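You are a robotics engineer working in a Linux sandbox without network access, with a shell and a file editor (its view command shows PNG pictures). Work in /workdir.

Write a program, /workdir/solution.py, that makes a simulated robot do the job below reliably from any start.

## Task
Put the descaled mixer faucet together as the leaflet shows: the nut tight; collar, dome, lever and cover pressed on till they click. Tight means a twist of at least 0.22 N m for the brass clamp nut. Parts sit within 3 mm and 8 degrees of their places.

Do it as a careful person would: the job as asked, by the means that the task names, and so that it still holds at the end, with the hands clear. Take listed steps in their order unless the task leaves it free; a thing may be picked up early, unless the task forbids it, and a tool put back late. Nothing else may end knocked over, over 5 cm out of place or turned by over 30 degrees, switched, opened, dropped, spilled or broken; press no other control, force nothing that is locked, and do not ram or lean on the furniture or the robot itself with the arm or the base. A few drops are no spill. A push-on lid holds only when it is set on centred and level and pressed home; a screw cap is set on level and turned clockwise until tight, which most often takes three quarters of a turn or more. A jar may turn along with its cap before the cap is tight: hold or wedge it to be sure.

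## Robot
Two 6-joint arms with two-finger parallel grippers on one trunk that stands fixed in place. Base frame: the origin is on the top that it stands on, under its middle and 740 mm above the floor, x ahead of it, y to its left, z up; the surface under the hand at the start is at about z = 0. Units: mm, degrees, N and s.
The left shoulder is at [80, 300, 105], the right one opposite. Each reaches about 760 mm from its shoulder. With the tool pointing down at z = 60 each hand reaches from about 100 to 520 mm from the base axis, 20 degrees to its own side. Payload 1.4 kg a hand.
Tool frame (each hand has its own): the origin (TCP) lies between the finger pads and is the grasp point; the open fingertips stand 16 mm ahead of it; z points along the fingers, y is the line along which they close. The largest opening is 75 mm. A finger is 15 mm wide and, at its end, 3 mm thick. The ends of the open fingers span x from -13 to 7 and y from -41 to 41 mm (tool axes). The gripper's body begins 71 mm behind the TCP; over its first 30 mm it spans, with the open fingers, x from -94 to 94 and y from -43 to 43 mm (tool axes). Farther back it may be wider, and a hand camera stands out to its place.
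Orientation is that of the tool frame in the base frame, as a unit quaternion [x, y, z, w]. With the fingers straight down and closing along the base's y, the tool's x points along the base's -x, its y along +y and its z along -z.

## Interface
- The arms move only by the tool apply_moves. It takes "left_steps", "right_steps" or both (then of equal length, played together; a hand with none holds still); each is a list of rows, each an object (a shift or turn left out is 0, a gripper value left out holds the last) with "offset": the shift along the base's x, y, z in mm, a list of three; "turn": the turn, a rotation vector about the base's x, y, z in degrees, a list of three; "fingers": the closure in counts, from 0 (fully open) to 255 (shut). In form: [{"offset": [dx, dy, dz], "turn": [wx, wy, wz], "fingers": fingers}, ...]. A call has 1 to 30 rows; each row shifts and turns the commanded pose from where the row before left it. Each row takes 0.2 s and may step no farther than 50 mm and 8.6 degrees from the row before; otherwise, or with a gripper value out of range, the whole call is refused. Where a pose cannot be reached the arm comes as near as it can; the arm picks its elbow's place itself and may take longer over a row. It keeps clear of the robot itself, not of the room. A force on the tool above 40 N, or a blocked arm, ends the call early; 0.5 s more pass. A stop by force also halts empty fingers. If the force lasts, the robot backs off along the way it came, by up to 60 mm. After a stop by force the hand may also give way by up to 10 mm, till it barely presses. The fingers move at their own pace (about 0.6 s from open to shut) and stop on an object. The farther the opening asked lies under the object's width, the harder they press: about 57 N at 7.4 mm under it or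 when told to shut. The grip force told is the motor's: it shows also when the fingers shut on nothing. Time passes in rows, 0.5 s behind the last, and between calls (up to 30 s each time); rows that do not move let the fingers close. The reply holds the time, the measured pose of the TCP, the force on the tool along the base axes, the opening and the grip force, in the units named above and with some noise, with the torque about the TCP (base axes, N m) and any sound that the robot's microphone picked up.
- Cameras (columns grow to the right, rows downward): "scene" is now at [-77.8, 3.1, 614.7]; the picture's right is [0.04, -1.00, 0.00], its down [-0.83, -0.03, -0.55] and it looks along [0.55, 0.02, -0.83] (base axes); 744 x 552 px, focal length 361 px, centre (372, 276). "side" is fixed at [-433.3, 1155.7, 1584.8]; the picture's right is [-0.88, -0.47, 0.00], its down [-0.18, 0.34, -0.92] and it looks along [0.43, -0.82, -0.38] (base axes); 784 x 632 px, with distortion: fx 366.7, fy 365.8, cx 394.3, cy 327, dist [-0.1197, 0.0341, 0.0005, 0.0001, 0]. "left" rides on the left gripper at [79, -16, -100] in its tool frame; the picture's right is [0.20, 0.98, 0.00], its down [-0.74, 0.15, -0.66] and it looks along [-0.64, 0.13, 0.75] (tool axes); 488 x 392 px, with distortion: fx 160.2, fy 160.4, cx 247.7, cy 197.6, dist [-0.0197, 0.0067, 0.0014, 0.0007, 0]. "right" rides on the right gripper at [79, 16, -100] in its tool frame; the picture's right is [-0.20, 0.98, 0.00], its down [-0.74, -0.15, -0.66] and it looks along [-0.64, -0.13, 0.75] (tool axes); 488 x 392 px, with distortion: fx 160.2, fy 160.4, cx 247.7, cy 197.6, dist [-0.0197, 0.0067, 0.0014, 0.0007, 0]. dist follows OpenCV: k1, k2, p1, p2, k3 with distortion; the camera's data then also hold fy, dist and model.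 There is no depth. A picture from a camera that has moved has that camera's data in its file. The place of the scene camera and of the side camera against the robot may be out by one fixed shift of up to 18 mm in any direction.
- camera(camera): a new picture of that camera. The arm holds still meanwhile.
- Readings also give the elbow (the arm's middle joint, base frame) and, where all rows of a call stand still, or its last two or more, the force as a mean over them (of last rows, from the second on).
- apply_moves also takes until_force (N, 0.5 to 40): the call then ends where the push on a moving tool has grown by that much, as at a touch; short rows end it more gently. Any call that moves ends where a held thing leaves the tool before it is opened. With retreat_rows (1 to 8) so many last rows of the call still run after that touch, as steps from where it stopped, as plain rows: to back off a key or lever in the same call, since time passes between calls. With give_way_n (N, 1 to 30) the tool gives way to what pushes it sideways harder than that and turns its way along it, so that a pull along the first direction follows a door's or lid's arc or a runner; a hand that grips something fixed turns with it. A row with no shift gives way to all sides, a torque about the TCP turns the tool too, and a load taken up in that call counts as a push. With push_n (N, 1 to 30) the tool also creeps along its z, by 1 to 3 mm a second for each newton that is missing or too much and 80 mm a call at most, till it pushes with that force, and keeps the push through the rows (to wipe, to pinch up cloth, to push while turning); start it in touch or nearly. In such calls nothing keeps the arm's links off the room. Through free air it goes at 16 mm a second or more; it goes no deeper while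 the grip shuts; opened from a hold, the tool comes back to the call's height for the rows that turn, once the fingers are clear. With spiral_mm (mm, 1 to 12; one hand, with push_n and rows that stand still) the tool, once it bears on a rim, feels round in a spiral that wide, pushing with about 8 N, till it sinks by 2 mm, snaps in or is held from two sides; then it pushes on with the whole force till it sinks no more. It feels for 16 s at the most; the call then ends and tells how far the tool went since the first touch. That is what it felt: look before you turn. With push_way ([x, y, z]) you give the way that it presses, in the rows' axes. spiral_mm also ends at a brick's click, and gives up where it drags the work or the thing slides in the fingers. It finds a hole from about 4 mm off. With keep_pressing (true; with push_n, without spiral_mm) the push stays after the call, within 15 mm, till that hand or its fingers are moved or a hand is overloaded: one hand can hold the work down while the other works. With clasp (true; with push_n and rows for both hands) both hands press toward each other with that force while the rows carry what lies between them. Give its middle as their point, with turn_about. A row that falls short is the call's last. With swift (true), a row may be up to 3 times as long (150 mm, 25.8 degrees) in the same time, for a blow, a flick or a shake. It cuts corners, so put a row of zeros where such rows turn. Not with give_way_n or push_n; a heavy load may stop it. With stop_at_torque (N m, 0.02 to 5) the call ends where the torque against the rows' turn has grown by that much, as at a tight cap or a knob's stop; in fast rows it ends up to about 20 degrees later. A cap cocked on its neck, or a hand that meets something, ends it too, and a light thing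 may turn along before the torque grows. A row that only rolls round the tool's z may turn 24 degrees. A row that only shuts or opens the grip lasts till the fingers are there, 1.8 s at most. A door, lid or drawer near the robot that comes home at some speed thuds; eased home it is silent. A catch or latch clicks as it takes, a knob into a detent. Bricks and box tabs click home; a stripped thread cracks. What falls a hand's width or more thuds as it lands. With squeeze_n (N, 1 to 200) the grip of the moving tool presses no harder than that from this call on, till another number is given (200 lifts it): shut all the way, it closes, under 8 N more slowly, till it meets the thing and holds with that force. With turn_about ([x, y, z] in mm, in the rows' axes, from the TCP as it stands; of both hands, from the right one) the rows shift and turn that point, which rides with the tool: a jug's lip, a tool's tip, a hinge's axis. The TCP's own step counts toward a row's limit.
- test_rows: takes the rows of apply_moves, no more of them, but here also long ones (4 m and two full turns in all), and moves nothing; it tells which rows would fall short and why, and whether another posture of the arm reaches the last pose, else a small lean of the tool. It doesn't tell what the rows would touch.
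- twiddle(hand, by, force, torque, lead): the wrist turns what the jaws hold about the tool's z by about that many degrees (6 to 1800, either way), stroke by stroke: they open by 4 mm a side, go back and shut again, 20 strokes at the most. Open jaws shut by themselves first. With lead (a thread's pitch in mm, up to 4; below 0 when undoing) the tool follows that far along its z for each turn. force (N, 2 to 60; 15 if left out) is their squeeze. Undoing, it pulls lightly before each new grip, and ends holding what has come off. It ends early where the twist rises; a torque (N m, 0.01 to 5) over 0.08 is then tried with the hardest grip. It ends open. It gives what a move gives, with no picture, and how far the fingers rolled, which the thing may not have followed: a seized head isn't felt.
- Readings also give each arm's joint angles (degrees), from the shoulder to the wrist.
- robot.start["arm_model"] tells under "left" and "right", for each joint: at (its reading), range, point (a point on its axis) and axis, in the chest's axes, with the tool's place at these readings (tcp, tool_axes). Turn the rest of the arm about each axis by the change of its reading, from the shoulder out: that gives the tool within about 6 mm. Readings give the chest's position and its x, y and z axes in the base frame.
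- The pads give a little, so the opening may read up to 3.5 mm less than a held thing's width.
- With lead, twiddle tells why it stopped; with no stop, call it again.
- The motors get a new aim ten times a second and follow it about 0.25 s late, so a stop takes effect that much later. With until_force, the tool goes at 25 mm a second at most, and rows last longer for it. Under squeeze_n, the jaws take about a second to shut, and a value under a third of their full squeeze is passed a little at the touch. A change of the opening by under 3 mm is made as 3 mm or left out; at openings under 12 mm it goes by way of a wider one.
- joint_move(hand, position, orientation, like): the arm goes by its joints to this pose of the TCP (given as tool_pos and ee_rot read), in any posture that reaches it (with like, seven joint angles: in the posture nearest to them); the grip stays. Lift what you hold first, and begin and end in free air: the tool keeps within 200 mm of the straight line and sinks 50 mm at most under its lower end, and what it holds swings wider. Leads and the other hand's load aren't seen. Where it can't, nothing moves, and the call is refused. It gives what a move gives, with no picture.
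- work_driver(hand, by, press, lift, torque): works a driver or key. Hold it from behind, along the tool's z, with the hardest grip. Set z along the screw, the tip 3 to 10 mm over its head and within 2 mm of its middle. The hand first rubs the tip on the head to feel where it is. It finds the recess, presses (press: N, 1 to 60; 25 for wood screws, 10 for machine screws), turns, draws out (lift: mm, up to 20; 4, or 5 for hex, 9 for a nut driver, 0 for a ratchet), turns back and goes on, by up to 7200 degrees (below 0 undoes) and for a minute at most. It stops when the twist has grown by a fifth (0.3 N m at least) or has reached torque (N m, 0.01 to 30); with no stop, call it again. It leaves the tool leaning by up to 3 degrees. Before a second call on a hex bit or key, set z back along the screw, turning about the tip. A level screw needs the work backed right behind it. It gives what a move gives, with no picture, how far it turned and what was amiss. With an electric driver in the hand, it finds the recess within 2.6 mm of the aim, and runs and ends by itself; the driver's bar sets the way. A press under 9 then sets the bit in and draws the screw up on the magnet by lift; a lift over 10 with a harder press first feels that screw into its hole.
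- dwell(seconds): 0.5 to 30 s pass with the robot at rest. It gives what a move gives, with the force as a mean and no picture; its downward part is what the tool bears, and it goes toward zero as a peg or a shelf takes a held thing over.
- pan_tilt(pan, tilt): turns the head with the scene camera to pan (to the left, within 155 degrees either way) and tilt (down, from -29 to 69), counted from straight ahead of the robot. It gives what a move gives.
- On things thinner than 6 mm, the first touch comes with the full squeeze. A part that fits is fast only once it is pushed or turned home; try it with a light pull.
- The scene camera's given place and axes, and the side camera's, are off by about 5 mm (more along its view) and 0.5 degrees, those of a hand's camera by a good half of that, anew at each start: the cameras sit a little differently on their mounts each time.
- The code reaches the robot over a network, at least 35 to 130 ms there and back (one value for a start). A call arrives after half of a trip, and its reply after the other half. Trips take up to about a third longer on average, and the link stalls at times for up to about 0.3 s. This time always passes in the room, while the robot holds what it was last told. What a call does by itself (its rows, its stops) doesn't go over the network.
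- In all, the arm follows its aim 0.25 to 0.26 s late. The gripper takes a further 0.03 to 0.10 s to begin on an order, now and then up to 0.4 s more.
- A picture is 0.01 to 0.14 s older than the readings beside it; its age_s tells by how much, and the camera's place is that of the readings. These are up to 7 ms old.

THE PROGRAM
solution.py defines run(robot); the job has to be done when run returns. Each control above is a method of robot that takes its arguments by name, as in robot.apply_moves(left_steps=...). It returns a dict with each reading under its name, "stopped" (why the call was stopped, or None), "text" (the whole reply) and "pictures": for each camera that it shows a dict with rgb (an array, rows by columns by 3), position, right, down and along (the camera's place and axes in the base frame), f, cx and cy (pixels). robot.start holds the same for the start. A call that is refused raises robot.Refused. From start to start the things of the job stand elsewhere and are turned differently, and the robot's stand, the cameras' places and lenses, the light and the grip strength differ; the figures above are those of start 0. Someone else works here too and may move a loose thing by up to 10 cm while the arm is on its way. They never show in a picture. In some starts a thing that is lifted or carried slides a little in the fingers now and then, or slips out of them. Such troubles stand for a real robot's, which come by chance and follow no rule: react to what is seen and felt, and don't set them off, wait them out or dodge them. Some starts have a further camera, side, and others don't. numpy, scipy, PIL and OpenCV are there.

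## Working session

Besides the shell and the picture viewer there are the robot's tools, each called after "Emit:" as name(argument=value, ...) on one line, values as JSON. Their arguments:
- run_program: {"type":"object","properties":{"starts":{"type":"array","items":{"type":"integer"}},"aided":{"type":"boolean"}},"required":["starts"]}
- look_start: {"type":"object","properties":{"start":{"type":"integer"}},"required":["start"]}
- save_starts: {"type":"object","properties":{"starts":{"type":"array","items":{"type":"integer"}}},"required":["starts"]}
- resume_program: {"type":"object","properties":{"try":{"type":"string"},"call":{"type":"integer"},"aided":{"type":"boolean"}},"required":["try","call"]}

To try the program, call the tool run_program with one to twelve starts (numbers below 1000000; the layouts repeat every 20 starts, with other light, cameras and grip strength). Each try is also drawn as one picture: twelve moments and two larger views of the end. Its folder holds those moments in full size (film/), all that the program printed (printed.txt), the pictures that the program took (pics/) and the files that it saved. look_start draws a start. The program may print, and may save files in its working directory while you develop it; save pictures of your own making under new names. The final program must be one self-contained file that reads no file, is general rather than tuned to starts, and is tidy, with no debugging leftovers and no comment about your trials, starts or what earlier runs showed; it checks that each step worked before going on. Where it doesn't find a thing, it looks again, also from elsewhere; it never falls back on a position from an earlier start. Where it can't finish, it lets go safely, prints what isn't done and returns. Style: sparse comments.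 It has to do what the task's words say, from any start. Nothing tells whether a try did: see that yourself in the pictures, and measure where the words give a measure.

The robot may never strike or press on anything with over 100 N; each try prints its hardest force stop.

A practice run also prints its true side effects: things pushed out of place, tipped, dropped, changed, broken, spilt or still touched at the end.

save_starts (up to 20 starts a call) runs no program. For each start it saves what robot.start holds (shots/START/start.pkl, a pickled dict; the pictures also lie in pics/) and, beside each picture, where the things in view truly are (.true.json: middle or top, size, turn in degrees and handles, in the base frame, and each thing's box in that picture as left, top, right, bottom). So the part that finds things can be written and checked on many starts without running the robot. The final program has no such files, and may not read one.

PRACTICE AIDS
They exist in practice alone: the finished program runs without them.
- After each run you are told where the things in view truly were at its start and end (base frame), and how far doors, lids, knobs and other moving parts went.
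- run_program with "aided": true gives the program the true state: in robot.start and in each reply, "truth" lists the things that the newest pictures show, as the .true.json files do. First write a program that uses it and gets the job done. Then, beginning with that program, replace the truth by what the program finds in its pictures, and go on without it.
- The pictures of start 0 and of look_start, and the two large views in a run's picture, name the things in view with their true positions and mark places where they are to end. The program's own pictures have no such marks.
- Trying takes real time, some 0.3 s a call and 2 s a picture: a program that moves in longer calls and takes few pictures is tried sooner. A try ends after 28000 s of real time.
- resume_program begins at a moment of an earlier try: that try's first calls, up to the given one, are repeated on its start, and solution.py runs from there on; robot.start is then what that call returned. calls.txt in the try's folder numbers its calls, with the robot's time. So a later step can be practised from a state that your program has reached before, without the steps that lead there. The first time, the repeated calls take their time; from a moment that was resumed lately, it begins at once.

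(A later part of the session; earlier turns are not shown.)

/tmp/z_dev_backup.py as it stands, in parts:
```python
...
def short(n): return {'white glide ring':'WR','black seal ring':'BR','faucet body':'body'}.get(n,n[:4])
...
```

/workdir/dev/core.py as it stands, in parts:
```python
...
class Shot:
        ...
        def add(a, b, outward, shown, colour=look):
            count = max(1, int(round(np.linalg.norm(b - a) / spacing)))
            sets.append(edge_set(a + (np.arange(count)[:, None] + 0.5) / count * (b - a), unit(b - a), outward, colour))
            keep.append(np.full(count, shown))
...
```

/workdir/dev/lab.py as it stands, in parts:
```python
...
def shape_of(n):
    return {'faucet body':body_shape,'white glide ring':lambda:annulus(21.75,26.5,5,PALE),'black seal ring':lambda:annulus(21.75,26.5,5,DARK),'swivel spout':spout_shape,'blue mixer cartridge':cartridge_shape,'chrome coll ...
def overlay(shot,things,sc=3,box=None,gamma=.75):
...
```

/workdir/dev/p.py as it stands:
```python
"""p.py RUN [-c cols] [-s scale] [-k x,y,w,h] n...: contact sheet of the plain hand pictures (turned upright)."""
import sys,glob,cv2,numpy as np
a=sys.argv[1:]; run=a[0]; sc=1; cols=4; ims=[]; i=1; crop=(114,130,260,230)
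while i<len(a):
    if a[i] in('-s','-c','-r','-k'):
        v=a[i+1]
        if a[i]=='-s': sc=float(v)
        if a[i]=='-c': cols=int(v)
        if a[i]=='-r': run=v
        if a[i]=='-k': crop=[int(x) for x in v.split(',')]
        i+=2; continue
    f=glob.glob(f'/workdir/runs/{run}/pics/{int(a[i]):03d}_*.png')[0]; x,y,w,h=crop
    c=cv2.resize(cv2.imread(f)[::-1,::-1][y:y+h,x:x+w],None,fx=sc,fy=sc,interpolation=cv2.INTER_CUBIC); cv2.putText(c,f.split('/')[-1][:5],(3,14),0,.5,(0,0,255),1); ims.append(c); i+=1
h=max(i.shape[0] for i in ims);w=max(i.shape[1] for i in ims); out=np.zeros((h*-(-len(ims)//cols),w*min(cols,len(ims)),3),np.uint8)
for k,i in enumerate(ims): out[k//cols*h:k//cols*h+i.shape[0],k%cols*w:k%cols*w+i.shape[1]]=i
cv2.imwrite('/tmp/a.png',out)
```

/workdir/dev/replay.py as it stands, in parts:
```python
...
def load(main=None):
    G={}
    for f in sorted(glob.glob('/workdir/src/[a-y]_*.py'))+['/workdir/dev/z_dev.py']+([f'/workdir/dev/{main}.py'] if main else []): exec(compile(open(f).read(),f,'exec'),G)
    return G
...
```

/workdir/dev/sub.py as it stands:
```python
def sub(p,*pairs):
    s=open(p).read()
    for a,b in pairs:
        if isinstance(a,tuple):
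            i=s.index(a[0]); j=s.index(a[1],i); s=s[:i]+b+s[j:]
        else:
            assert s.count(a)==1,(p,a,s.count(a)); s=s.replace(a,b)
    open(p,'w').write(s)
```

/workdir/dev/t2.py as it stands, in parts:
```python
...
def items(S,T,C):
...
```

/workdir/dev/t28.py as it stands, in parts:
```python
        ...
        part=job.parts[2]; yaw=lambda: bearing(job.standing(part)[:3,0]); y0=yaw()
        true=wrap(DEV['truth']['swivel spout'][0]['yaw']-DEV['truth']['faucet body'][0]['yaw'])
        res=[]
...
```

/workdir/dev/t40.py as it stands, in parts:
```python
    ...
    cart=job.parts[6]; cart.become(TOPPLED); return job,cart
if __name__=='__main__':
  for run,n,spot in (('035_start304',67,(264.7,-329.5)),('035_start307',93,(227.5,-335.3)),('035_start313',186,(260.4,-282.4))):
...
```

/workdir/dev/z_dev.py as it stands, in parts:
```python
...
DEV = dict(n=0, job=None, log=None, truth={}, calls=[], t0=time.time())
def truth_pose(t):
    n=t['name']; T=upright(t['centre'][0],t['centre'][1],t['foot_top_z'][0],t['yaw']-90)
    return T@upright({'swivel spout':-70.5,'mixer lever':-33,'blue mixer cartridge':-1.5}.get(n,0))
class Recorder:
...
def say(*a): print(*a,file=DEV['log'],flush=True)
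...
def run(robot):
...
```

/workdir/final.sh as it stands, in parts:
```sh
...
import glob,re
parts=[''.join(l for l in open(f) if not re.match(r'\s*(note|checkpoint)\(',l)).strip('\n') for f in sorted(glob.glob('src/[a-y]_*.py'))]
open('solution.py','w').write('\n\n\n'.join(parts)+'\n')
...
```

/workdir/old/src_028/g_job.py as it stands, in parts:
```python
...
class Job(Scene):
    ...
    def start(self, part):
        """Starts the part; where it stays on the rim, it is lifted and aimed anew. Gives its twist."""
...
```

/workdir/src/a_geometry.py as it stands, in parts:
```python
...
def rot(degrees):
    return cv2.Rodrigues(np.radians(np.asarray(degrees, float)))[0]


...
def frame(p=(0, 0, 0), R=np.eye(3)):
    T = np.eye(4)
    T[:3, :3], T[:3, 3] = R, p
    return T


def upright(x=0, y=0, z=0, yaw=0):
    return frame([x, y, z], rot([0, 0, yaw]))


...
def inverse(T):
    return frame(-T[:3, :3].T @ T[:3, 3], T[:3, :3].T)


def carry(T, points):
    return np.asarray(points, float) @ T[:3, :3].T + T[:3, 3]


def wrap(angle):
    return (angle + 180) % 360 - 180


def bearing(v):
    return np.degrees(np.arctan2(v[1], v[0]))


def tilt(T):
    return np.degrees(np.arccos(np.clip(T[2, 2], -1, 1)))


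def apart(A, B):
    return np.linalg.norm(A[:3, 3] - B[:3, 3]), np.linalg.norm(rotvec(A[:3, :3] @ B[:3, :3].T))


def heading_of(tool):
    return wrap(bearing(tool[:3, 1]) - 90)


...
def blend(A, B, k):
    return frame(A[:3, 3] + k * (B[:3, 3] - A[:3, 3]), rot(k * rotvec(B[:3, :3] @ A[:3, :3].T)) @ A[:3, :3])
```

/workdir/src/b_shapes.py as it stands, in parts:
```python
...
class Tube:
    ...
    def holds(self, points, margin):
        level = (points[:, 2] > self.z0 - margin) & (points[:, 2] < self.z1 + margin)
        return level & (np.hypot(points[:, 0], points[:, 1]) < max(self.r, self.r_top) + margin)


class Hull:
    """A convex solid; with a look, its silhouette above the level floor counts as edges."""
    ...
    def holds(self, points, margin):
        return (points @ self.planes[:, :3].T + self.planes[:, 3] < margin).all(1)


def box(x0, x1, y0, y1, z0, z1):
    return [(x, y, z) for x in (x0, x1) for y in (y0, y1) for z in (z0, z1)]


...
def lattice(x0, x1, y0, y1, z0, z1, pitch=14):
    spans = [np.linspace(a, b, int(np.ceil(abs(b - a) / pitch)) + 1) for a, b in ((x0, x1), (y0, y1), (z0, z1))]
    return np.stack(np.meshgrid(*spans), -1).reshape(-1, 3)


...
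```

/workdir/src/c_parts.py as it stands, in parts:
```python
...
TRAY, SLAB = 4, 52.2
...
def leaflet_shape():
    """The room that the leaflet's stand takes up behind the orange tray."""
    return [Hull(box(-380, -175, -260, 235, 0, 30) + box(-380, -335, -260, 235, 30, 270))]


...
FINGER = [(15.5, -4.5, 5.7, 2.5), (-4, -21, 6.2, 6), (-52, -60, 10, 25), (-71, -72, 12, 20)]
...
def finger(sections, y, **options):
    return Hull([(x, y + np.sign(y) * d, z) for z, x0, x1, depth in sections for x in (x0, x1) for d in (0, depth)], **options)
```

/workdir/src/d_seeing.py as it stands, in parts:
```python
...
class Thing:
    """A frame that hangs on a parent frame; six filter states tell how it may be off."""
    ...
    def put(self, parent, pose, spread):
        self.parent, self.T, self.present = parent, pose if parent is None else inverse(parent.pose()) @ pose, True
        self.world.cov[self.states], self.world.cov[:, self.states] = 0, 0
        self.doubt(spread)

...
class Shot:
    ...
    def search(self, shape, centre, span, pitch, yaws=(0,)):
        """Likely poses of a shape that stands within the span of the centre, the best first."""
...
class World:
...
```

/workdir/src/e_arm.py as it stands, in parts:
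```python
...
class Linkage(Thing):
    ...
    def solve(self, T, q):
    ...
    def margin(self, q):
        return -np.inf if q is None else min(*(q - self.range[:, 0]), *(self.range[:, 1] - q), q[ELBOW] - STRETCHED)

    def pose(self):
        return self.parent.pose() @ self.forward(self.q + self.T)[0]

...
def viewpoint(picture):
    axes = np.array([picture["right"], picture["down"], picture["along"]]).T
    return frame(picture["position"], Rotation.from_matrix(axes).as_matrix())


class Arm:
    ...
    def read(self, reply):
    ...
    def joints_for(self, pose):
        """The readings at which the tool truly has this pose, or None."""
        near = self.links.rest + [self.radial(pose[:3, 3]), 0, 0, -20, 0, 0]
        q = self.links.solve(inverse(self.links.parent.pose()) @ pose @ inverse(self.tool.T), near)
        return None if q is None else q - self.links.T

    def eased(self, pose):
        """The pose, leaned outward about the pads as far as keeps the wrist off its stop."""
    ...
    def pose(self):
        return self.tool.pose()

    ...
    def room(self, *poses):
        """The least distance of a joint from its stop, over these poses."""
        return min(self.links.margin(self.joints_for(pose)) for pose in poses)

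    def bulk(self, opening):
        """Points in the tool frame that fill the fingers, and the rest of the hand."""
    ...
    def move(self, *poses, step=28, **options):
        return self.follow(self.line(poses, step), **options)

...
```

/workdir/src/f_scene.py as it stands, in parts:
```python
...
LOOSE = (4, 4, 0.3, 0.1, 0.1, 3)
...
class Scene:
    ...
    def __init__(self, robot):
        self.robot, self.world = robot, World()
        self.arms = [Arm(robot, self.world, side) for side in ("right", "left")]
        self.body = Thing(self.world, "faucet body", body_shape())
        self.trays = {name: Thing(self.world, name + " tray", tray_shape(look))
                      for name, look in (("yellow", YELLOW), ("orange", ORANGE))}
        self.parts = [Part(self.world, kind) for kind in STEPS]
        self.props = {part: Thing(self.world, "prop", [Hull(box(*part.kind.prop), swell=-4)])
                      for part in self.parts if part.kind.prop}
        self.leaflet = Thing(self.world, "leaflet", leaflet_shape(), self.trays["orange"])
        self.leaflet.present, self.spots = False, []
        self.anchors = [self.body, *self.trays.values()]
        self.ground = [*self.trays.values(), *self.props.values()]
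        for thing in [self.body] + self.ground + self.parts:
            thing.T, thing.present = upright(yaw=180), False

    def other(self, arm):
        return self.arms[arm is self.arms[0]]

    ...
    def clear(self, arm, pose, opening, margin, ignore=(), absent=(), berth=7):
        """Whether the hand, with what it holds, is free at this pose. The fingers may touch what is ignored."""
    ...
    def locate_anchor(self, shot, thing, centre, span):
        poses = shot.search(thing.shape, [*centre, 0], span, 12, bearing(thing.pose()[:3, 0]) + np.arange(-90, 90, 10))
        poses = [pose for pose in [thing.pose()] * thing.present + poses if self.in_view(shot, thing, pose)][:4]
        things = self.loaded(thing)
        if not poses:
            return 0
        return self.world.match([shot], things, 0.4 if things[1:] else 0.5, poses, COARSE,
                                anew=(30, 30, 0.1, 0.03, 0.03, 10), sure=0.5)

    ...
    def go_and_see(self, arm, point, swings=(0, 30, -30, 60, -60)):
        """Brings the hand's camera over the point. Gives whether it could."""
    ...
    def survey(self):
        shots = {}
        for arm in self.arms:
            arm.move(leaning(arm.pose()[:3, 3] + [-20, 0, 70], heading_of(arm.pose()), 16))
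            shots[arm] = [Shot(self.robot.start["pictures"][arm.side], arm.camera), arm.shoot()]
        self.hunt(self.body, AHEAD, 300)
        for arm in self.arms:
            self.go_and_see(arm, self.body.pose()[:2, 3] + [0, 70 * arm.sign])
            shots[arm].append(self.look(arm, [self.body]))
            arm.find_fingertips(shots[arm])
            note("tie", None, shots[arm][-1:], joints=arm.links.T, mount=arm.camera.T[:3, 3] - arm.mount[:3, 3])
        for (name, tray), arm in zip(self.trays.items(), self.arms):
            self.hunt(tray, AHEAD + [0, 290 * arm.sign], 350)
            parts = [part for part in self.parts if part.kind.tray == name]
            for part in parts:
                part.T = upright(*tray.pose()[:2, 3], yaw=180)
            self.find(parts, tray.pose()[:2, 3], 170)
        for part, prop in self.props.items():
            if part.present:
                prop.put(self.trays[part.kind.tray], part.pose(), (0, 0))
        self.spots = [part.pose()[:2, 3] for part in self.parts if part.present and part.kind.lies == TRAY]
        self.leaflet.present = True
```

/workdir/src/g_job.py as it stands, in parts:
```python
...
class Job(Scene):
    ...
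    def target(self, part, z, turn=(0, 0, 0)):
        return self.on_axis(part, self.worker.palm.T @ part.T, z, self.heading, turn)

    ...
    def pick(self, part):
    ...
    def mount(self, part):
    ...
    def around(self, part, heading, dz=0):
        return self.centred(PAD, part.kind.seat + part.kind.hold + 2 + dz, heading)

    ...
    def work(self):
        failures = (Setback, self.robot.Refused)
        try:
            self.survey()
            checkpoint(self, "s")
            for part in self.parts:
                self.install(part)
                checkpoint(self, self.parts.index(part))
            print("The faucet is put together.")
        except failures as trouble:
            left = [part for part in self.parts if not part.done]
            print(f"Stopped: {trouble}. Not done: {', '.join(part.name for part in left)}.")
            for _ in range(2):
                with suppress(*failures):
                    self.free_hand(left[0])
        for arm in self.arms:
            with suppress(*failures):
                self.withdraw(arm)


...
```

View /workdir/runs/036_start329/film.png

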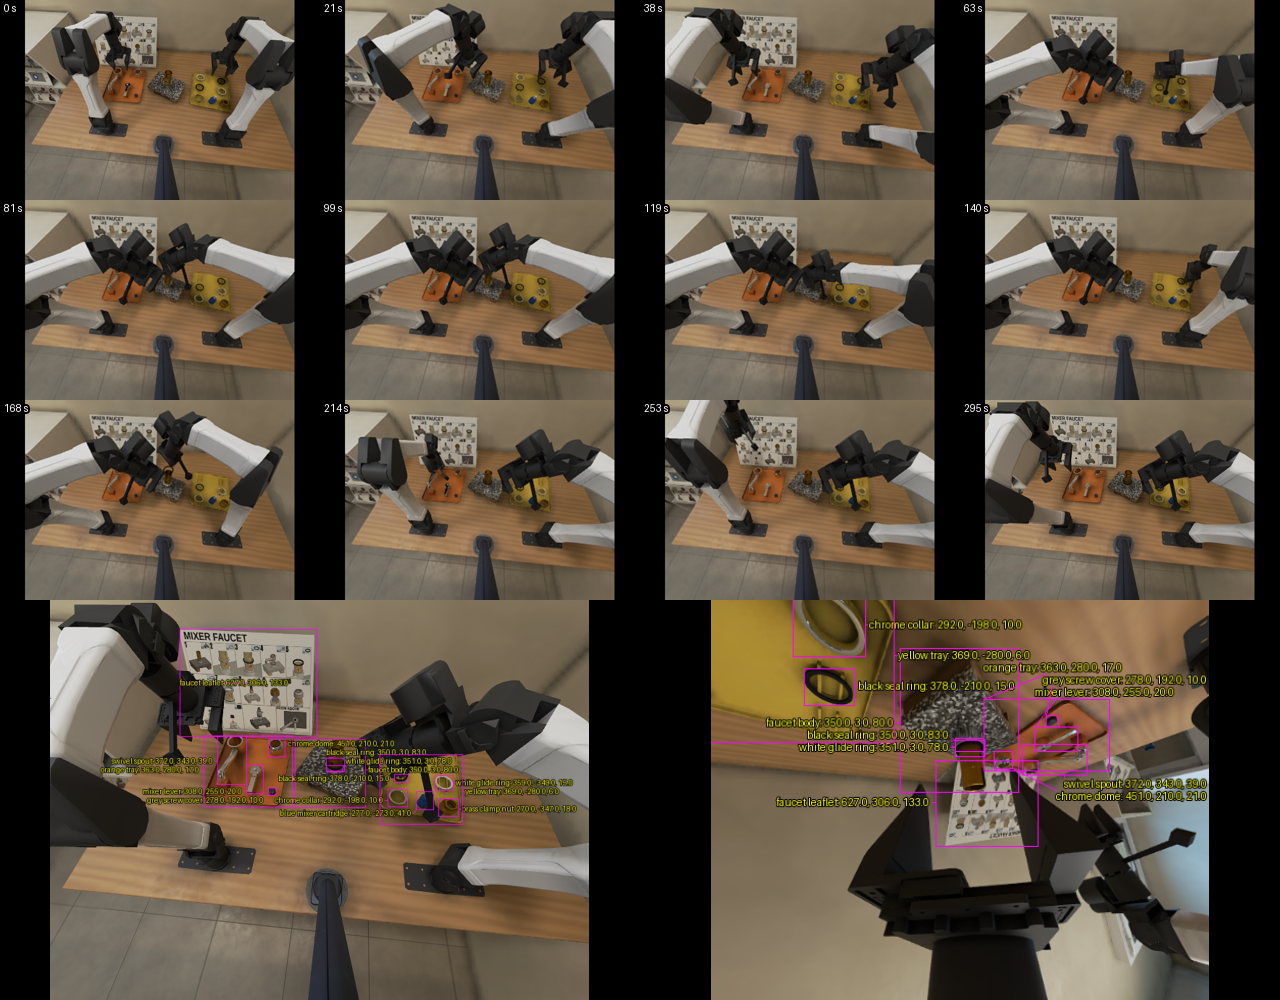

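```bash
cd /workdir; for f in dev/t*.py dev/plan*.py dev/sim*.py; do [ -f $f ] && echo "$f: $(head -n 1 $f | cut -c1-150)"; done | tail -n 30; ls shots | tr '\n' ' '; sed -n 1,40p src/a_geometry.py | head -0; grep -n "def " src/a_geometry.py
```

```text
dev/t10.py: from lab import *
dev/t11.py: from lab import *
dev/t12.py: from lab import *
dev/t13.py: import pickle,sys,numpy as np
dev/t14.py: from ov import *
dev/t15.py: from at import *
dev/t16.py: from replay import *
dev/t17.py: from replay import *
dev/t18.py: from replay import *
dev/t19.py: from replay import *
dev/t2.py: from off import *
dev/t20.py: from replay import *
dev/t21.py: from replay import *
dev/t22.py: # t22.py RUN CK last: traces each match call in a replay from a checkpoint
dev/t23.py: # t23.py RUN...: seal near the post, per call, around each release
dev/t24.py: # t24.py RUN...: true spout yaw on the body, as it changes, with checkpoints
dev/t25.py: # why no free way
dev/t26.py: # old job code of a run with the new look(); logs to runs/re_RUN
dev/t27.py: # t27.py RUN...: cartridge detection during the survey (every view anew)
dev/t28.py: # t28.py RUN...: spout yaw from the pictures taken after seating, with yaw guesses
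dev/t29.py: import sys,pickle,numpy as np
dev/t30.py: """t30.py RUN...: finds dropped parts in the recorded views of main8; also looks for each part that is not there."""
dev/t40.py: """t40.py: why stand_up finds nothing."""
dev/t6.py: from lab import *
dev/t7.py: from lab import *
dev/t8.py: import sys; sys.argv=sys.argv[:1]
dev/t9.py: from lab import *
0 1 10 11 12 13 14 15 16 17 18 19 2 3 4 5 6 7 8 9 27:def unit(v):
31:def rot(degrees):
35:def rotvec(R):
39:def frame(p=(0, 0, 0), R=np.eye(3)):
45:def upright(x=0, y=0, z=0, yaw=0):
49:def leaning(p, heading, lean):
54:def nudge(x):
58:def inverse(T):
62:def carry(T, points):
66:def wrap(angle):
70:def bearing(v):
74:def tilt(T):
78:def apart(A, B):
82:def heading_of(tool):
86:def raised(T, dz):
90:def blend(A, B, k):
```

```bash
cd /workdir; export OMP_NUM_THREADS=1; ls shots/0 shots/0/pics | head -20; cat > dev/kin.py <<'EOF'
"""kin.py [-s SRC] LAYOUT[:seed]...: the whole job's planning, with perfect sight and motion. A seed moves one thing by up to 10 cm."""
import sys,glob,pickle,json,time,io,contextlib,traceback,numpy as np
args=sys.argv[1:]; SRC='/workdir/src'
if args[:1]==['-s']: SRC,args=args[1],args[2:]
G=globals()
for f in sorted(glob.glob(SRC+'/[a-y]_*.py')): exec(compile(open(f).read(),f,'exec'),G)
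note=lambda *a,**k:None; checkpoint=note
def truth_pose(t):
    T=upright(t['centre'][0],t['centre'][1],t['foot_top_z'][0],t['yaw']-90)
    return T@upright({'swivel spout':-70.5,'mixer lever':-33,'blue mixer cartridge':-1.5}.get(t['name'],0))
class Robot:
    class Refused(Exception): pass
class Dummy:
    def __init__(s): import collections; s.met=collections.defaultdict(lambda:.7)
    def best(s,*a): return []
def set_open(arm,o):
    arm.opening=o; ys=max(o,.1)/2*np.array([1,-1]); arm.tool.shape=[finger(FINGER,y,swell=1.5) for y in ys]+[Hull(box(-85,10,-50,50,-160,-68))]
def follow(s,path,free=True,**o):
    s.links.q=s.command=np.clip(path[-1],*s.links.range.T); STAT['moves']+=1; STAT['elbow']=min(STAT['elbow'],min(q[2] for q in path)); return True
def reach(s,poses):
    qs=[s.joints_for(s.eased(p)) for p in poses]
    return all(q is not None and min(*(q-s.links.range[:,0]),*(s.links.range[:,1]-q))>-.5 for q in qs)
def push(s,p,f): s.clicked=True; return True
Arm.follow,Arm.would_reach,Arm.push=follow,reach,push
Arm.grip=lambda s,o,sq=200:set_open(s,o if o else CUR[0].kind.width-1)
World.match=lambda s,*a,**k:.9
CUR=[None]; STAT={}
class Kin(Job):
    def look(s,arm,anchors): return Dummy()
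    def locate(s,*a): a[1].present=True; return .8
    def stroke(s,part,last,idle):
        s.worker.move(s.around(part,last,-1.5)); idle.append(0); return len(idle)>1
    def install(s,part): CUR[0]=part; super().install(part)
    def turn_on_tray(s,part): STAT['turns'].append(part.name); return super().turn_on_tray(part)
    def move_over(s,part,*a,**k): STAT['turns'].append('over '+part.name); return super().move_over(part,*a,**k)
    def watch(s,z):
        super().watch(z); o=s.other(s.worker)
        if apart(o.pose(),o.home)[0]<30: STAT['blind'].add(CUR[0].name[:5])
    def survey(s):
        for arm in s.arms: s.go_and_see(arm,s.body.pose()[:2,3]+[0,70*arm.sign])
        for tray,arm in zip(s.trays.values(),s.arms): s.go_and_see(arm,tray.pose()[:2,3])
def build(n,seed=0):
    r=Robot(); r.start=pickle.load(open(f'/workdir/shots/{n}/start.pkl','rb')); job=Kin(r); ts={}
    for f in glob.glob(f'/workdir/shots/{n}/**/*.true.json',recursive=True):
        d=json.load(open(f))
        for t in (d if isinstance(d,list) else d['things']): ts[t['name'],tuple(np.round(t['centre'][:2]))]=t
    get=lambda name:[truth_pose(t) for (k,_),t in sorted(ts.items()) if name in k and 'leaflet' not in k]
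    flat=lambda T:upright(*T[:2,3],0,180+wrap(2*(bearing(T[:3,0])-180))/2)
    job.body.put(None,flat(get('faucet body')[0]),(0,0))
    for name,tray in job.trays.items(): tray.put(None,flat(get(name+' tray')[0]),(0,0))
    used={}
    for p in job.parts:
        c=get({'cover':'screw cover','nut':'clamp nut'}.get(p.name,p.name)); k=used[p.name]=used.get(p.name,-1)+1
        T=c[-1-k] if c else job.trays['orange'].pose()@upright(85,88)
        p.put(None,upright(*T[:2,3],p.kind.lies,bearing(T[:3,0])),LOOSE)
    for p,prop in job.props.items(): prop.put(job.trays['orange'],p.pose(),(0,0))
    if hasattr(job,'leaflet'): job.leaflet.present=True; job.spots=[p.pose()[:2,3] for p in job.parts if p.kind.lies==TRAY]
    if seed:
        rng=np.random.default_rng(seed*100+n); T=job.body.pose()
        for _ in range(200):
            d=rng.uniform(40,100)*rot([0,0,rng.uniform(0,360)])[0]; N=frame(d)@T@upright(yaw=rng.uniform(-10,10))
            edge=carry(N,lattice(-70,70,-100,100,0,0,20))
            if not any((abs(carry(inverse(t.pose()),edge)[:,:2])<(135,120)).all(1).any() for t in job.trays.values()): job.body.T=N; break
    return job
if __name__=='__main__':
    for a in args:
        n,seed=(list(map(int,a.split(':')))+[0])[:2]; job=build(n,seed); STAT.update(moves=0,elbow=99,turns=[],blind=set()); t0=time.time(); out=io.StringIO()
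        with contextlib.redirect_stdout(out): job.work()
        L=out.getvalue().strip().split('\n'); L=[l[:60] for k,l in enumerate(L) if l not in L[:k]]
        print(a,job.body.pose()[:2,3].round(),round(wrap(bearing(job.body.pose()[:3,0])-180)),f"{time.time()-t0:.0f}s elbow {STAT['elbow']:.0f}",STAT['turns'],STAT['blind'] or '','OK' if L==['The faucet is put together.'] else L,flush=True)
EOF
timeout 500 python dev/kin.py 0 9
```

```text
shots/0:
pics
start.pkl

shots/0/pics:
000_left.json
000_left.png
000_left.true.json
000_right.json
000_right.png
000_right.true.json
000_scene.json
000_scene.png
000_scene.true.json
000_side.json
000_side.png
000_side.true.json
0 [335.  11.] -25 16s elbow 52 ['cartridge']  OK
9 [350.   3.] -24 12s elbow 50 ['cartridge']  OK
```

```bash
cd /workdir; export OMP_NUM_THREADS=1; cat > dev/rp.py <<'EOF'
"""rp.py [-s SRC] RUN: replays a clean run's pictures, with perfect motion between them. Logs to runs/re_RUN/log.txt."""
import sys,glob,pickle,json,os,re,cv2,numpy as np
args=sys.argv[1:]; SRC='/workdir/src'
if args[:1]==['-s']: SRC,args=args[1],args[2:]
G=globals()
for f in sorted(glob.glob(SRC+'/[a-y]_*.py'))+['/workdir/dev/z_dev.py']: exec(compile(open(f).read(),f,'exec'),G)
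class End(Exception): pass
def pic(f): d=json.load(open(f[:-3]+'json')); d['rgb']=cv2.imread(f)[:,:,::-1].copy(); return d
class Robot:
    class Refused(Exception): pass
    def __init__(s,run):
        s.start=pickle.load(open(f"/workdir/shots/{int(run.split('start')[-1])%20}/start.pkl",'rb')); d=f'/workdir/runs/{run}/pics/'
        s.start['pictures']={c:pic(d+f'000_{c}.png') for c in('left','right')}; s.k=0
        s.files=sorted((f for f in glob.glob(d+'*.png') if '/000_' not in f),key=lambda f:int(f.split('/')[-1].split('_')[0]))
    def camera(s,camera):
        if s.k>=len(s.files) or camera not in s.files[s.k].split('/')[-1]: raise End(f'picture {s.k} wanted {camera}: {s.files[s.k:s.k+1]}')
        s.k+=1; DEV['base']=int(s.files[s.k-1].split('/')[-1].split('_')[0]); return {'pictures':{camera:pic(s.files[s.k-1])}}
def set_open(arm,o):
    arm.opening=o; ys=max(o,.1)/2*np.array([1,-1]); arm.tool.shape=[finger(FINGER,y,swell=1.5) for y in ys]+[Hull(box(-85,10,-50,50,-160,-68))]
def follow(s,path,free=True,**o): s.links.q=s.command=np.clip(path[-1],*s.links.range.T); return True
def reach(s,poses):
    qs=[s.joints_for(s.eased(p)) for p in poses]
    return all(q is not None and min(*(q-s.links.range[:,0]),*(s.links.range[:,1]-q))>-.5 for q in qs)
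def push(s,p,f): s.clicked=True; return True
Arm.follow,Arm.would_reach,Arm.push=follow,reach,push
Arm.grip=lambda s,o,sq=200:set_open(s,o if o else CUR[0].kind.width-1)
CUR=[None]
class Re(Job):
    def install(s,part): CUR[0]=part; super().install(part)
def make(run):
    r=Robot(run); d=f'/workdir/runs/re_{run}'; os.makedirs(d,exist_ok=True); os.chdir(d); DEV['log']=open('log.txt','w'); DEV['start']=r.start
    job=DEV['job']=Re(r)
    for arm in job.arms:
        arm.mount=MOUNT(arm); arm.camera.T=arm.mount.copy(); arm.links.q=arm.links.solve(viewpoint(r.start['pictures'][arm.side])@inverse(arm.mount),arm.links.q)
    return job
def MOUNT(arm):
    s0=pickle.load(open('/workdir/shots/0/start.pkl','rb')); R=type('R',(),dict(start=s0))(); return Arm(R,World(),arm.side).mount
if __name__=='__main__':
    job=make(args[0])
    try: job.work()
    except End as e: say('END',e)
EOF
(timeout 550 python dev/rp.py -s /workdir/old/src_036 036_start329 >/dev/null 2>/tmp/e1 & timeout 550 python dev/rp.py -s /workdir/old/src_036 036_start326 >/dev/null 2>/tmp/e2; wait); tail -n 3 /tmp/e1 /tmp/e2; cut -c1-200 runs/re_036_start329/log.txt | head -n 45
```

```text
==> /tmp/e1 <==

==> /tmp/e2 <==
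[9] find | body.79 #1 joints=[ 0.1  0.   0.  -0.8  0.3 -0.2]
[13] tie | body.72 #2 joints=[ 0.  -0.1  0.2 -0.6 -0.  -0.8] mount=[ 0.3 -1.5 -1.4]
[18] tie | body.77 #3 joints=[-0.4  0.  -0.1  0.2 -0.1  1.5] mount=[ 0.1 -0.7  0. ]
[22] find | body.76 yell.65 #4 joints=[-0.2 -0.1  0.3 -0.7 -0.3 -0.1]
[27] find | body.71 yell.63 WR.91 BR.77 WR.88 cart.56 nut.77 #5 joints=[-0.2 -0.2  0.4 -0.8 -0.4  0. ]
[31] find | body.00 yell.67 #6 joints=[-0.1 -0.4  0.6 -0.5 -0.4  0.3]
[36] find | body.70 yell.64 #7 joints=[-0.1 -0.5  0.6 -0.6 -0.4  0.3]
[41] find | body.80 yell.64 #8 joints=[-0.2 -0.4  0.5 -0.6 -0.5  0.1]
[45] find | body.77 oran.75 #9 joints=[-0.5 -0.  -0.2  0.5 -0.3  1. ]
[50] find | body.69 oran.71 spou.57 dome.50 leve.63 cove.96 #10 joints=[-0.6  0.2 -0.4  0.5 -0.3  0.8]
CHECKPOINT s call 50 cpu 12
[50] plan WR at [ 466.  -221.6   12. ] t0.0 y180.0 arm=right heading=10.9 lean=42.0 post=46.0 room=50.9
[59] approach WR at [ 463.8 -221.4   12. ] t0.0 y180.0 | yell.58 #11 met=0.75
[65] approach WR at [ 463.7 -221.4   12. ] t0.0 y180.0 | #12 met=0.68
[65] gripped WR at [ 463.7 -221.4   12. ] t0.0 y180.0 opening=52
[76] lifted WR at [ 462.2 -222.3   67.4] t1.6 y-180.0 palm [0 0 0][0 1 0] | #13 met=0.54 opening=52
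CHECKPOINT 0a call 76 cpu 14
[81] align WR on [  1.6  -1.4 177.7] t0.7 y60.1 palm [0 0 0][-1  1  0] | body.76 | body.79 #14 met=0.65 opening=52
[89] align WR on [  1.    0.3 164.5] t0.5 y59.5 palm [0 0 0][-1  0  1] | body.74 | body.75 #15 met=0.67 opening=52
[105] depth WR on [ -1.5  -0.5 159.1] t0.5 y59.5 palm [0 0 0][-1  0  1] | body.76 | body.76 #16 opening=52
[109] depth WR on [ -0.6   0.1 151.9] t5.2 y59.4 palm [0 0 0][-1  6  1] | body.74 | body.78 #17 opening=52
[122] released WR on [-0.3  0.  75.3] t0.1 y59.3 | body.72 | body.80 #18 met=0.74 fast=0 lean=-73.5
CHECKPOINT 0 call 122 cpu 18
[122] plan BR at [ 445.4 -360.7   12. ] t0.0 y180.0 arm=right heading=-9.0 lean=26.0 post=45.9 room=24.2
[127] approach BR at [ 444.5 -361.1   12. ] t0.0 y180.0 | yell.68 #19 met=0.91
[131] approach BR at [ 444.3 -361.1   11.9] t0.0 y180.0 | yell.67 #20 met=0.86
[131] gripped BR at [ 444.3 -361.1   11.9] t0.0 y180.0 opening=3.8
[138] lifted BR at [ 443.2 -362.    70.9] t0.8 y-179.9 palm [ 0  0 -1][-1  0  0] | #21 met=0.88 opening=3.8
CHECKPOINT 1a call 138 cpu 20
[143] align BR on [  1.7   1.8 168.1] t0.7 y78.9 palm [ 0  0 -1][-1  0  0] | body.68 | body.80 #22 met=0.8 opening=3.8
[151] align BR on [  1.    0.  170.4] t0.1 y79.2 palm [ 0  0 -1][-1  0  0] | body.67 | body.79 #23 met=0.82 opening=3.8
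[168] released BR on [-0.   0.1 80.8] t0.0 y79.0 | body.61 | body.79 #24 met=0.8 fast=0 lean=-61.2
CHECKPOINT 1 call 168 cpu 24
[168] plan spou at [444.  346.4   3.9] t0.0 y-178.7 arm=left heading=36.9 lean=34.0 post=-43.6 room=36.7
[176] approach spou at [441.5 345.9   4. ] t0.0 y-179.5 | oran.66 #25 met=0.57
[180] approach spou at [441.3 345.8   4. ] t0.0 y-179.6 | oran.54 #26 met=0.39
[180] gripped spou at [441.3 345.8   4. ] t0.0 y-179.6 opening=52
[186] lifted spou at [435.  343.3  51.7] t1.7 y178.6 palm [ 2  0 -1][0 0 0] | #27 met=0.53 opening=52
[186] SETBACK the right hand finds no free way
[186] SETBACK the right hand finds no free way
[186] SETBACK the right hand finds no free way
[186] SETBACK the right hand finds no free way
[186] SETBACK the right hand finds no free way
[186] SETBACK the right hand finds no free way
[186] SETBACK the right hand finds no free way
```

```bash
cd /workdir; export OMP_NUM_THREADS=1; grep -n -A22 'CHECKPOINT 4 ' runs/re_036_start326/log.txt | cut -c1-170; tail -n 2 runs/re_036_start326/log.txt | cut -c1-200; cat > /tmp/q.py <<'EOF'
import sys; sys.argv=['x','-s','/workdir/old/src_036']; sys.path.insert(0,'/workdir/dev')
from rp import *
import rp
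job=make('036_start329'); job.survey()
for p in job.parts[:2]: job.install(p)
p=job.parts[2]; CUR[0]=p; job.pick(p)
arm=job.arms[0]; print('right at',arm.pose()[:3,3],heading_of(arm.pose()),180-tilt(arm.pose()),'q',arm.links.q,'range',arm.links.range.T,'margin',arm.links.margin(arm.links.q))
print('leaflet',job.leaflet.pose()[:3,3],bearing(job.leaflet.pose()[:3,0]))
for a,goal in ((arm,arm.home),(job.arms[1],job.target(p,p.kind.hover))):
  start=a.pose(); print(a.side)
  for k in np.linspace(0,1,9):
    pose=a.eased(blend(start,goal,k)); q=a.joints_for(pose); f,h=(carry(pose,x) for x in a.bulk(a.opening))
    print(round(k,2),q,round(a.room(pose),1),job.clear(a,pose,a.opening,6),[t.name for t in job.world.things if t.present and t.shape and t not in(a.tool,a.camera) and (t.holds(f,6) or t.holds(h,7))])
EOF
timeout 500 python /tmp/q.py
```

```text
72:CHECKPOINT 4 call 343 cpu 52
73-[350] find | body.74 yell.67 coll.59 #50 joints=[ 0.5  0.   0.2 -3.2 -2.6  2.1]
74-[355] find | body.67 yell.69 coll.60 #51 joints=[ 0.5 -0.   0.3 -3.2 -2.7  2.1]
75-[359] find | body.67 yell.68 oran.76 coll.59 #52 joints=[ 0.5 -0.   0.3 -3.2 -2.7  2.2]
76-[363] confirm coll at [ 224.5 -147.     4. ] t0.0 y180.0 | body.74 yell.67 oran.51 #53 met=0.6
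77-[363] plan coll at [ 224.5 -147.     4. ] t0.0 y180.0 arm=right heading=42.9 lean=26.0 post=52.5 room=19.5
78-[367] approach coll at [ 224.5 -147.     4. ] t0.0 y180.0 | body.00 yell.74 #54 met=0
79-[367] SETBACK the collar is not where it was
80-[371] find | body.62 yell.70 oran.73 coll.78 #55 joints=[ 0.5 -0.1  0.3 -3.2 -2.7  2.2]
81-[376] find | body.67 yell.66 oran.68 coll.65 #56 joints=[ 0.5 -0.1  0.4 -3.3 -2.7  2.2]
82-[380] find | body.69 yell.63 oran.68 coll.56 #57 joints=[ 0.5 -0.1  0.4 -3.4 -2.7  2.2]
83-END picture 82 wanted left: ['/workdir/runs/036_start326/pics/384_right.png']
[380] find | body.69 yell.63 oran.68 coll.56 #57 joints=[ 0.5 -0.1  0.4 -3.4 -2.7  2.2]
END picture 82 wanted left: ['/workdir/runs/036_start326/pics/384_right.png']
right at [240.6 -96.9 204. ] 41.43397728152232 35.99836874988486 q [ 50.3 -21.4 107.9  57.6  95.4   7.1] range [[-148.  -88.    2.  -88.    2. -118.]
 [ 173.  118.  175.   88.  178.  118.]] margin 30.412723174420464
leaflet [397.2 268.8  -0. ] 91.10415086317003
right
0.0 [ 50.3 -21.4 107.9  57.6  95.4   7.1] 30.4 False ['leaflet']
0.12 [ 44.4 -22.9 107.8  61.   94.2   7.1] 27.0 False ['leaflet']
0.25 [ 37.9 -23.9 107.4  64.3  92.9   6.3] 23.7 False ['leaflet']
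0.38 [ 30.7 -24.1 106.6  67.2  91.4   4.8] 20.8 True []
0.5 [ 23.1 -23.6 105.5  69.9  90.1   2.7] 18.1 True []
0.62 [ 15.4 -22.4 104.   72.3  89.    0.4] 15.7 True []
0.75 [  7.9 -20.5 102.2  74.3  88.3  -1.9] 13.7 True []
0.88 [  0.9 -17.8  99.9  76.1  88.1  -3.9] 11.9 True []
1.0 [ -5.6 -14.6  97.1  77.5  88.4  -5.4] 10.5 True []
left
0.0 [ -1.2   7.5 110.8  34.3 109.   28.9] 53.7 True ['spout']
0.12 [  5.    3.4 112.   36.1 107.2  25.7] 51.9 True ['spout']
0.25 [ 11.4   0.6 111.5  38.3 105.5  22.8] 49.7 True []
0.38 [ 18.   -0.8 109.7  40.8 103.9  20. ] 47.2 True []
0.5 [ 24.5  -0.9 106.4  43.3 102.1  17.2] 44.7 True []
0.62 [ 30.7   0.3 101.9  45.8 100.2  14.2] 42.2 True []
0.75 [36.4  2.9 96.  48.4 98.1 10.8] 39.6 True []
0.88 [41.6  6.6 88.6 51.4 95.6  7. ] 36.6 False ['faucet body']
1.0 [46.2 11.7 79.3 55.1 92.8  2.7] 32.9 False ['leaflet']
```

```bash
cd /workdir; export OMP_NUM_THREADS=1; for r in 031 032; do for d in runs/${r}_start*; do echo -n "${d##*start}:$(grep -c 'lost what' $d/printed.txt)/$(grep -c Setback $d/printed.txt) "; done; echo; done; cat > /tmp/q.py <<'EOF'
import sys; A=sys.argv[1:]; sys.argv=['x','-s','/workdir/old/src_036']; sys.path.insert(0,'/workdir/dev')
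from rp import *
for s in A:
    job=make('036_start'+s)
    try: job.survey()
    except End: print('end')
    print(s,[(t.pose()[:2,3].round(),round(bearing(t.pose()[:3,0]))) for t in job.trays.values()],[short(p.name) for p in job.parts if not p.present],flush=True)
EOF
(python /tmp/q.py 320 321 322 323 324 325 & python /tmp/q.py 326 327 328 329 330 331; wait) | sort
```

```text
249:0/0 250:0/0 251:0/0 252:0/0 253:0/0 254:0/0 255:0/0 256:0/0 257:0/0 258:0/0 259:0/0 260:0/0 
273:1/9 274:0/0 275:0/1 276:0/0 277:1/10 278:0/0 279:0/2 280:0/0 281:0/1 282:0/0 283:1/4 284:0/0 
320 [(array([ 349., -270.]), 176), (array([362., 280.]), 179)] ['BR', 'coll']
321 [(array([ 368., -332.]), -174), (array([372., 228.]), 180)] []
322 [(array([ 397., -309.]), 175), (array([363., 236.]), -179)] ['coll']
323 [(array([ 342., -412.]), -167), (array([326., 139.]), -179)] []
324 [(array([ 357., -330.]), 178), (array([372., 224.]), 179)] []
325 [(array([ 269., -236.]), 177), (array([313., 318.]), 177)] ['BR', 'WR', 'coll', 'cart']
326 [(array([ 315., -212.]), -177), (array([311., 335.]), -179)] ['BR', 'coll', 'cart']
327 [(array([ 322., -332.]), -177), (array([329., 224.]), 177)] []
328 [(array([ 319., -234.]), -173), (array([324., 326.]), 179)] ['BR', 'coll']
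329 [(array([ 370., -279.]), 172), (array([364., 282.]), 180)] ['BR', 'coll']
330 [(array([ 385., -284.]), 176), (array([355., 280.]), 180)] ['coll']
331 [(array([ 341., -332.]), -174), (array([347., 226.]), 179)] []
```

```bash
cd /workdir; export OMP_NUM_THREADS=1; python - <<'EOF'
import re
s=open('dev/rp.py').read()
s=s.replace("""    def install(s,part): CUR[0]=part; super().install(part)
""","""    def install(s,part): CUR[0]=part; super().install(part)
    def locate_anchor(s,shot,thing,*a):
        was,there=thing.pose(),thing.present; met=super().locate_anchor(shot,thing,*a)
        if there and max(apart(was,thing.pose()))>10: say('MOVED',thing.name,thing.pose()[:2,3],round(bearing(thing.pose()[:3,0])),round(met,2))
        return met
""")
open('dev/rp.py','w').write(s)
EOF
r(){ for s in "$@"; do timeout 280 python dev/rp.py -s /workdir/old/src_036 036_start$s >/dev/null 2>&1; done; }; (r 320 328 325 & r 330 326 323; wait); for s in 320 328 325 330 326 323; do echo == $s; grep -E 'MOVED|SETBACK|END' runs/re_036_start$s/log.txt | uniq | head -n 7 | cut -c1-150; done
```

```text
== 320
MOVED faucet body [333.2  11.4] 157 0.78
MOVED orange tray [403.4 285.5] -95 0.71
MOVED orange tray [345.5 242.5] -91 0.76
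END picture 124 wanted right: ['/workdir/runs/036_start320/pics/694_left.png']
== 328
[134] SETBACK the black seal ring slid in the grip
[146] SETBACK the black seal ring slid in the grip
[152] SETBACK the black seal ring is not where it was
END picture 30 wanted right: ['/workdir/runs/036_start328/pics/157_left.png']
== 325
MOVED faucet body [308.9  62.9] 165 0.71
[353] SETBACK the spout does not point the right way
MOVED orange tray [289.  296.4] 177 0.79
END picture 109 wanted left: ['/workdir/runs/036_start325/pics/583_right.png']
== 330
MOVED orange tray [379.  308.1] 89 0.52
[182] SETBACK the left hand finds no free way
MOVED orange tray [386.9 261.8] 89 0.62
[260] SETBACK no grasp suits the spout
[345] SETBACK no grasp suits the spout
[425] SETBACK no grasp suits the spout
[508] SETBACK no grasp suits the spout
== 326
MOVED orange tray [333.8 334.6] 179 0.62
MOVED orange tray [309.  317.9] -178 0.76
MOVED orange tray [374.3 323.7] -95 0.51
[367] SETBACK the collar is not where it was
MOVED orange tray [294.9 346.3] -89 0.73
MOVED orange tray [325.3 345.3] -90 0.68
END picture 82 wanted left: ['/workdir/runs/036_start326/pics/384_right.png']
== 323
[238] SETBACK the black seal ring slid in the grip
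[250] SETBACK the black seal ring slid in the grip
[260] SETBACK the black seal ring is not where it was
END picture 52 wanted right: ['/workdir/runs/036_start323/pics/264_left.png']
```

```bash
cd /workdir; export OMP_NUM_THREADS=1; python - <<'EOF'
import sys; sys.path.insert(0,'dev')
from sub import sub
sub('src/f_scene.py',
 ('''        self.leaflet = Thing(self.world, "leaflet", leaflet_shape(), self.trays["orange"])
        self.leaflet.present, self.spots = False, []
''','''        self.leaflet, self.spots = Thing(self.world, "leaflet"), []
'''),
 ('''        poses = shot.search(thing.shape, [*centre, 0], span, 12, bearing(thing.pose()[:3, 0]) + np.arange(-90, 90, 10))
''','''        # A tray is so nearly square that a part of it fits as well a quarter turn off.
        turns = np.arange(-90, 90, 10) if thing is self.body else np.arange(-30, 31, 10)
        poses = shot.search(thing.shape, [*centre, 0], span, 12, bearing(thing.pose()[:3, 0]) + turns)
'''),
 ('''        self.leaflet.present = True
''','''        self.leaflet.T, self.leaflet.shape = upright(*self.trays["orange"].pose()[:2, 3]), leaflet_shape()
'''))
sub('src/c_parts.py',('''box(-380, -175, -260, 235, 0, 30) + box(-380, -335, -260, 235, 30, 270)''','''box(175, 380, -235, 260, 0, 30) + box(335, 380, -235, 260, 30, 270)'''))
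EOF
sed -i "s/if hasattr(job,'leaflet'): job.leaflet.present=True;/if hasattr(job,'leaflet'): job.leaflet.T,job.leaflet.shape=upright(*job.trays['orange'].pose()[:2,3]),leaflet_shape();/" dev/kin.py
grep -E 'swivel|SETBACK|released spou' runs/re_036_start325/log.txt | cut -c1-170; (timeout 400 python dev/rp.py -s /workdir/old/src_036 036_start322 >/dev/null 2>&1 & timeout 400 python dev/rp.py -s /workdir/old/src_036 036_start324 >/dev/null 2>&1; wait);  grep -E 'swivel|SETBACK|MOVED|END|CHECKPOINT [0-9]+ ' runs/re_036_start322/log.txt | cut -c1-170; tail -n 5 runs/re_036_start324/log.txt | cut -c1-170
```

```text
[302] released spou on [ 0.2 -0.1 84.7] t0.5 y-58.2 | body.58 | body.66 #33 met=0.54 fast=1 lean=99.5
[307] swivel spou on [ 0.3  0.  84.8] t0.6 y-62.1 | body.57 | body.68 #34 met=0.52
[322] swivel spou on [ 0.4  0.5 85.3] t0.4 y-51.3 | body.56 | body.67 #35 met=0.51
[338] swivel spou on [-0.1 -0.3 84.8] t0.5 y-50.7 | body.55 | body.65 #36 met=0.54
[353] swivel spou on [-0.1 -0.2 84.7] t0.5 y-63.9 | body.60 | body.68 #37 met=0.54
[353] SETBACK the spout does not point the right way
[372] released spou on [ 0.   0.1 85.2] t0.6 y-53.8 | body.60 | body.69 #38 met=0.56 fast=1 lean=72.2
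[374] released spou on [ 0.1 -0.  85.3] t0.6 y-53.6 | body.60 | body.67 #39 met=0.56 fast=1 lean=52.8
[380] swivel spou on [ 0.1 -0.  85.2] t0.7 y-53.6 | body.70 | body.67 #40 met=0.53
MOVED faucet body [404.5 -14.6] -167 0.76
CHECKPOINT 0 call 117 cpu 20
CHECKPOINT 1 call 163 cpu 24
[229] swivel spou on [ 0.3 -0.8 85.3] t0.4 y-57.7 | body.70 | body.75 #32 met=0.54
CHECKPOINT 2 call 229 cpu 32
CHECKPOINT 3 call 269 cpu 41
CHECKPOINT 4 call 319 cpu 48
CHECKPOINT 5 call 379 cpu 61
CHECKPOINT 6 call 431 cpu 68
[457] SETBACK the nut slid in the grip
[468] SETBACK the nut slid in the grip
[478] SETBACK the nut is not where it was
END picture 101 wanted right: ['/workdir/runs/036_start322/pics/482_left.png']
[408] approach cart at [ 269.6 -329.3    4. ] t0.1 y139.2 | body.00 #57 met=0
[408] gripped cart at [ 269.6 -329.3    4. ] t0.1 y139.2 opening=23.6
[411] lifted cart on [ -0.4   1.8 174.2] t0.4 y-1.3 palm [0 0 0][ 1  0 -1] | #58 met=0.51 opening=23.6
CHECKPOINT 6a call 411 cpu 74
END picture 87 wanted right: ['/workdir/runs/036_start324/pics/412_left.png']
```

```bash
cd /workdir; tail -n 12 runs/re_036_start325/log.txt | cut -c1-190; ls runs/036_start325/pics | grep png | awk -F_ '$1>480 && $1<700{printf "%s%s ",$1,substr($2,1,1)}'; python dev/p.py 036_start325 -c 4 -k 44,60,400,300 -s 0.8 $(ls runs/036_start325/pics | grep png | awk -F_ '$1>735{print $1}' | head -n 8)
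```

```text
[531] depth WR on [  0.1   0.1 153.7] t0.4 y46.4 palm [1 0 1][0 0 0] | body.58 | body.66 #60 opening=52
[539] released WR on [ -0.    0.1 131.1] t0.0 y46.6 | body.62 | body.67 #61 met=0.71 fast=0 lean=-8.5
CHECKPOINT 4 call 539 cpu 87
[546] find | body.63 yell.57 coll.53 #62 joints=[-2.9  0.4  0.9  2.1  0.1  0.7]
[550] confirm coll at [ 188.  -161.9    4.1] t0.1 y179.9 | body.62 yell.59 #63 met=0.59
[550] plan coll at [ 188.  -161.9    4.1] t0.1 y179.9 arm=right heading=47.1 lean=26.0 post=54.9 room=25.3
[558] approach coll at [ 187.7 -161.6    4. ] t0.1 y179.9 | body.51 yell.50 oran.73 #64 met=0.48
[563] approach coll at [ 187.6 -161.2    4. ] t0.1 y179.9 | body.00 oran.62 #65 met=0.49
[563] gripped coll at [ 187.6 -161.2    4. ] t0.1 y179.9 opening=54
[570] lifted coll at [ 184.7 -166.5   55.5] t3.1 y160.0 palm [0 0 0][0 1 0] | #66 met=0.55 opening=54
CHECKPOINT 5a call 570 cpu 96
END picture 109 wanted left: ['/workdir/runs/036_start325/pics/583_right.png']
481r 487r 490r 491l 499r 500l 514r 515l 517r 518l 524r 525l 530r 531l 538r 539l 546r 550r 558r 563r 570r 579r 583r 587r 594r 602r 606r 610r 614r 621r 625r 629r 633r 641r 645r 649r 656r 660r 664r 668r 675r 680r 684r 688r 695r 699r 
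```

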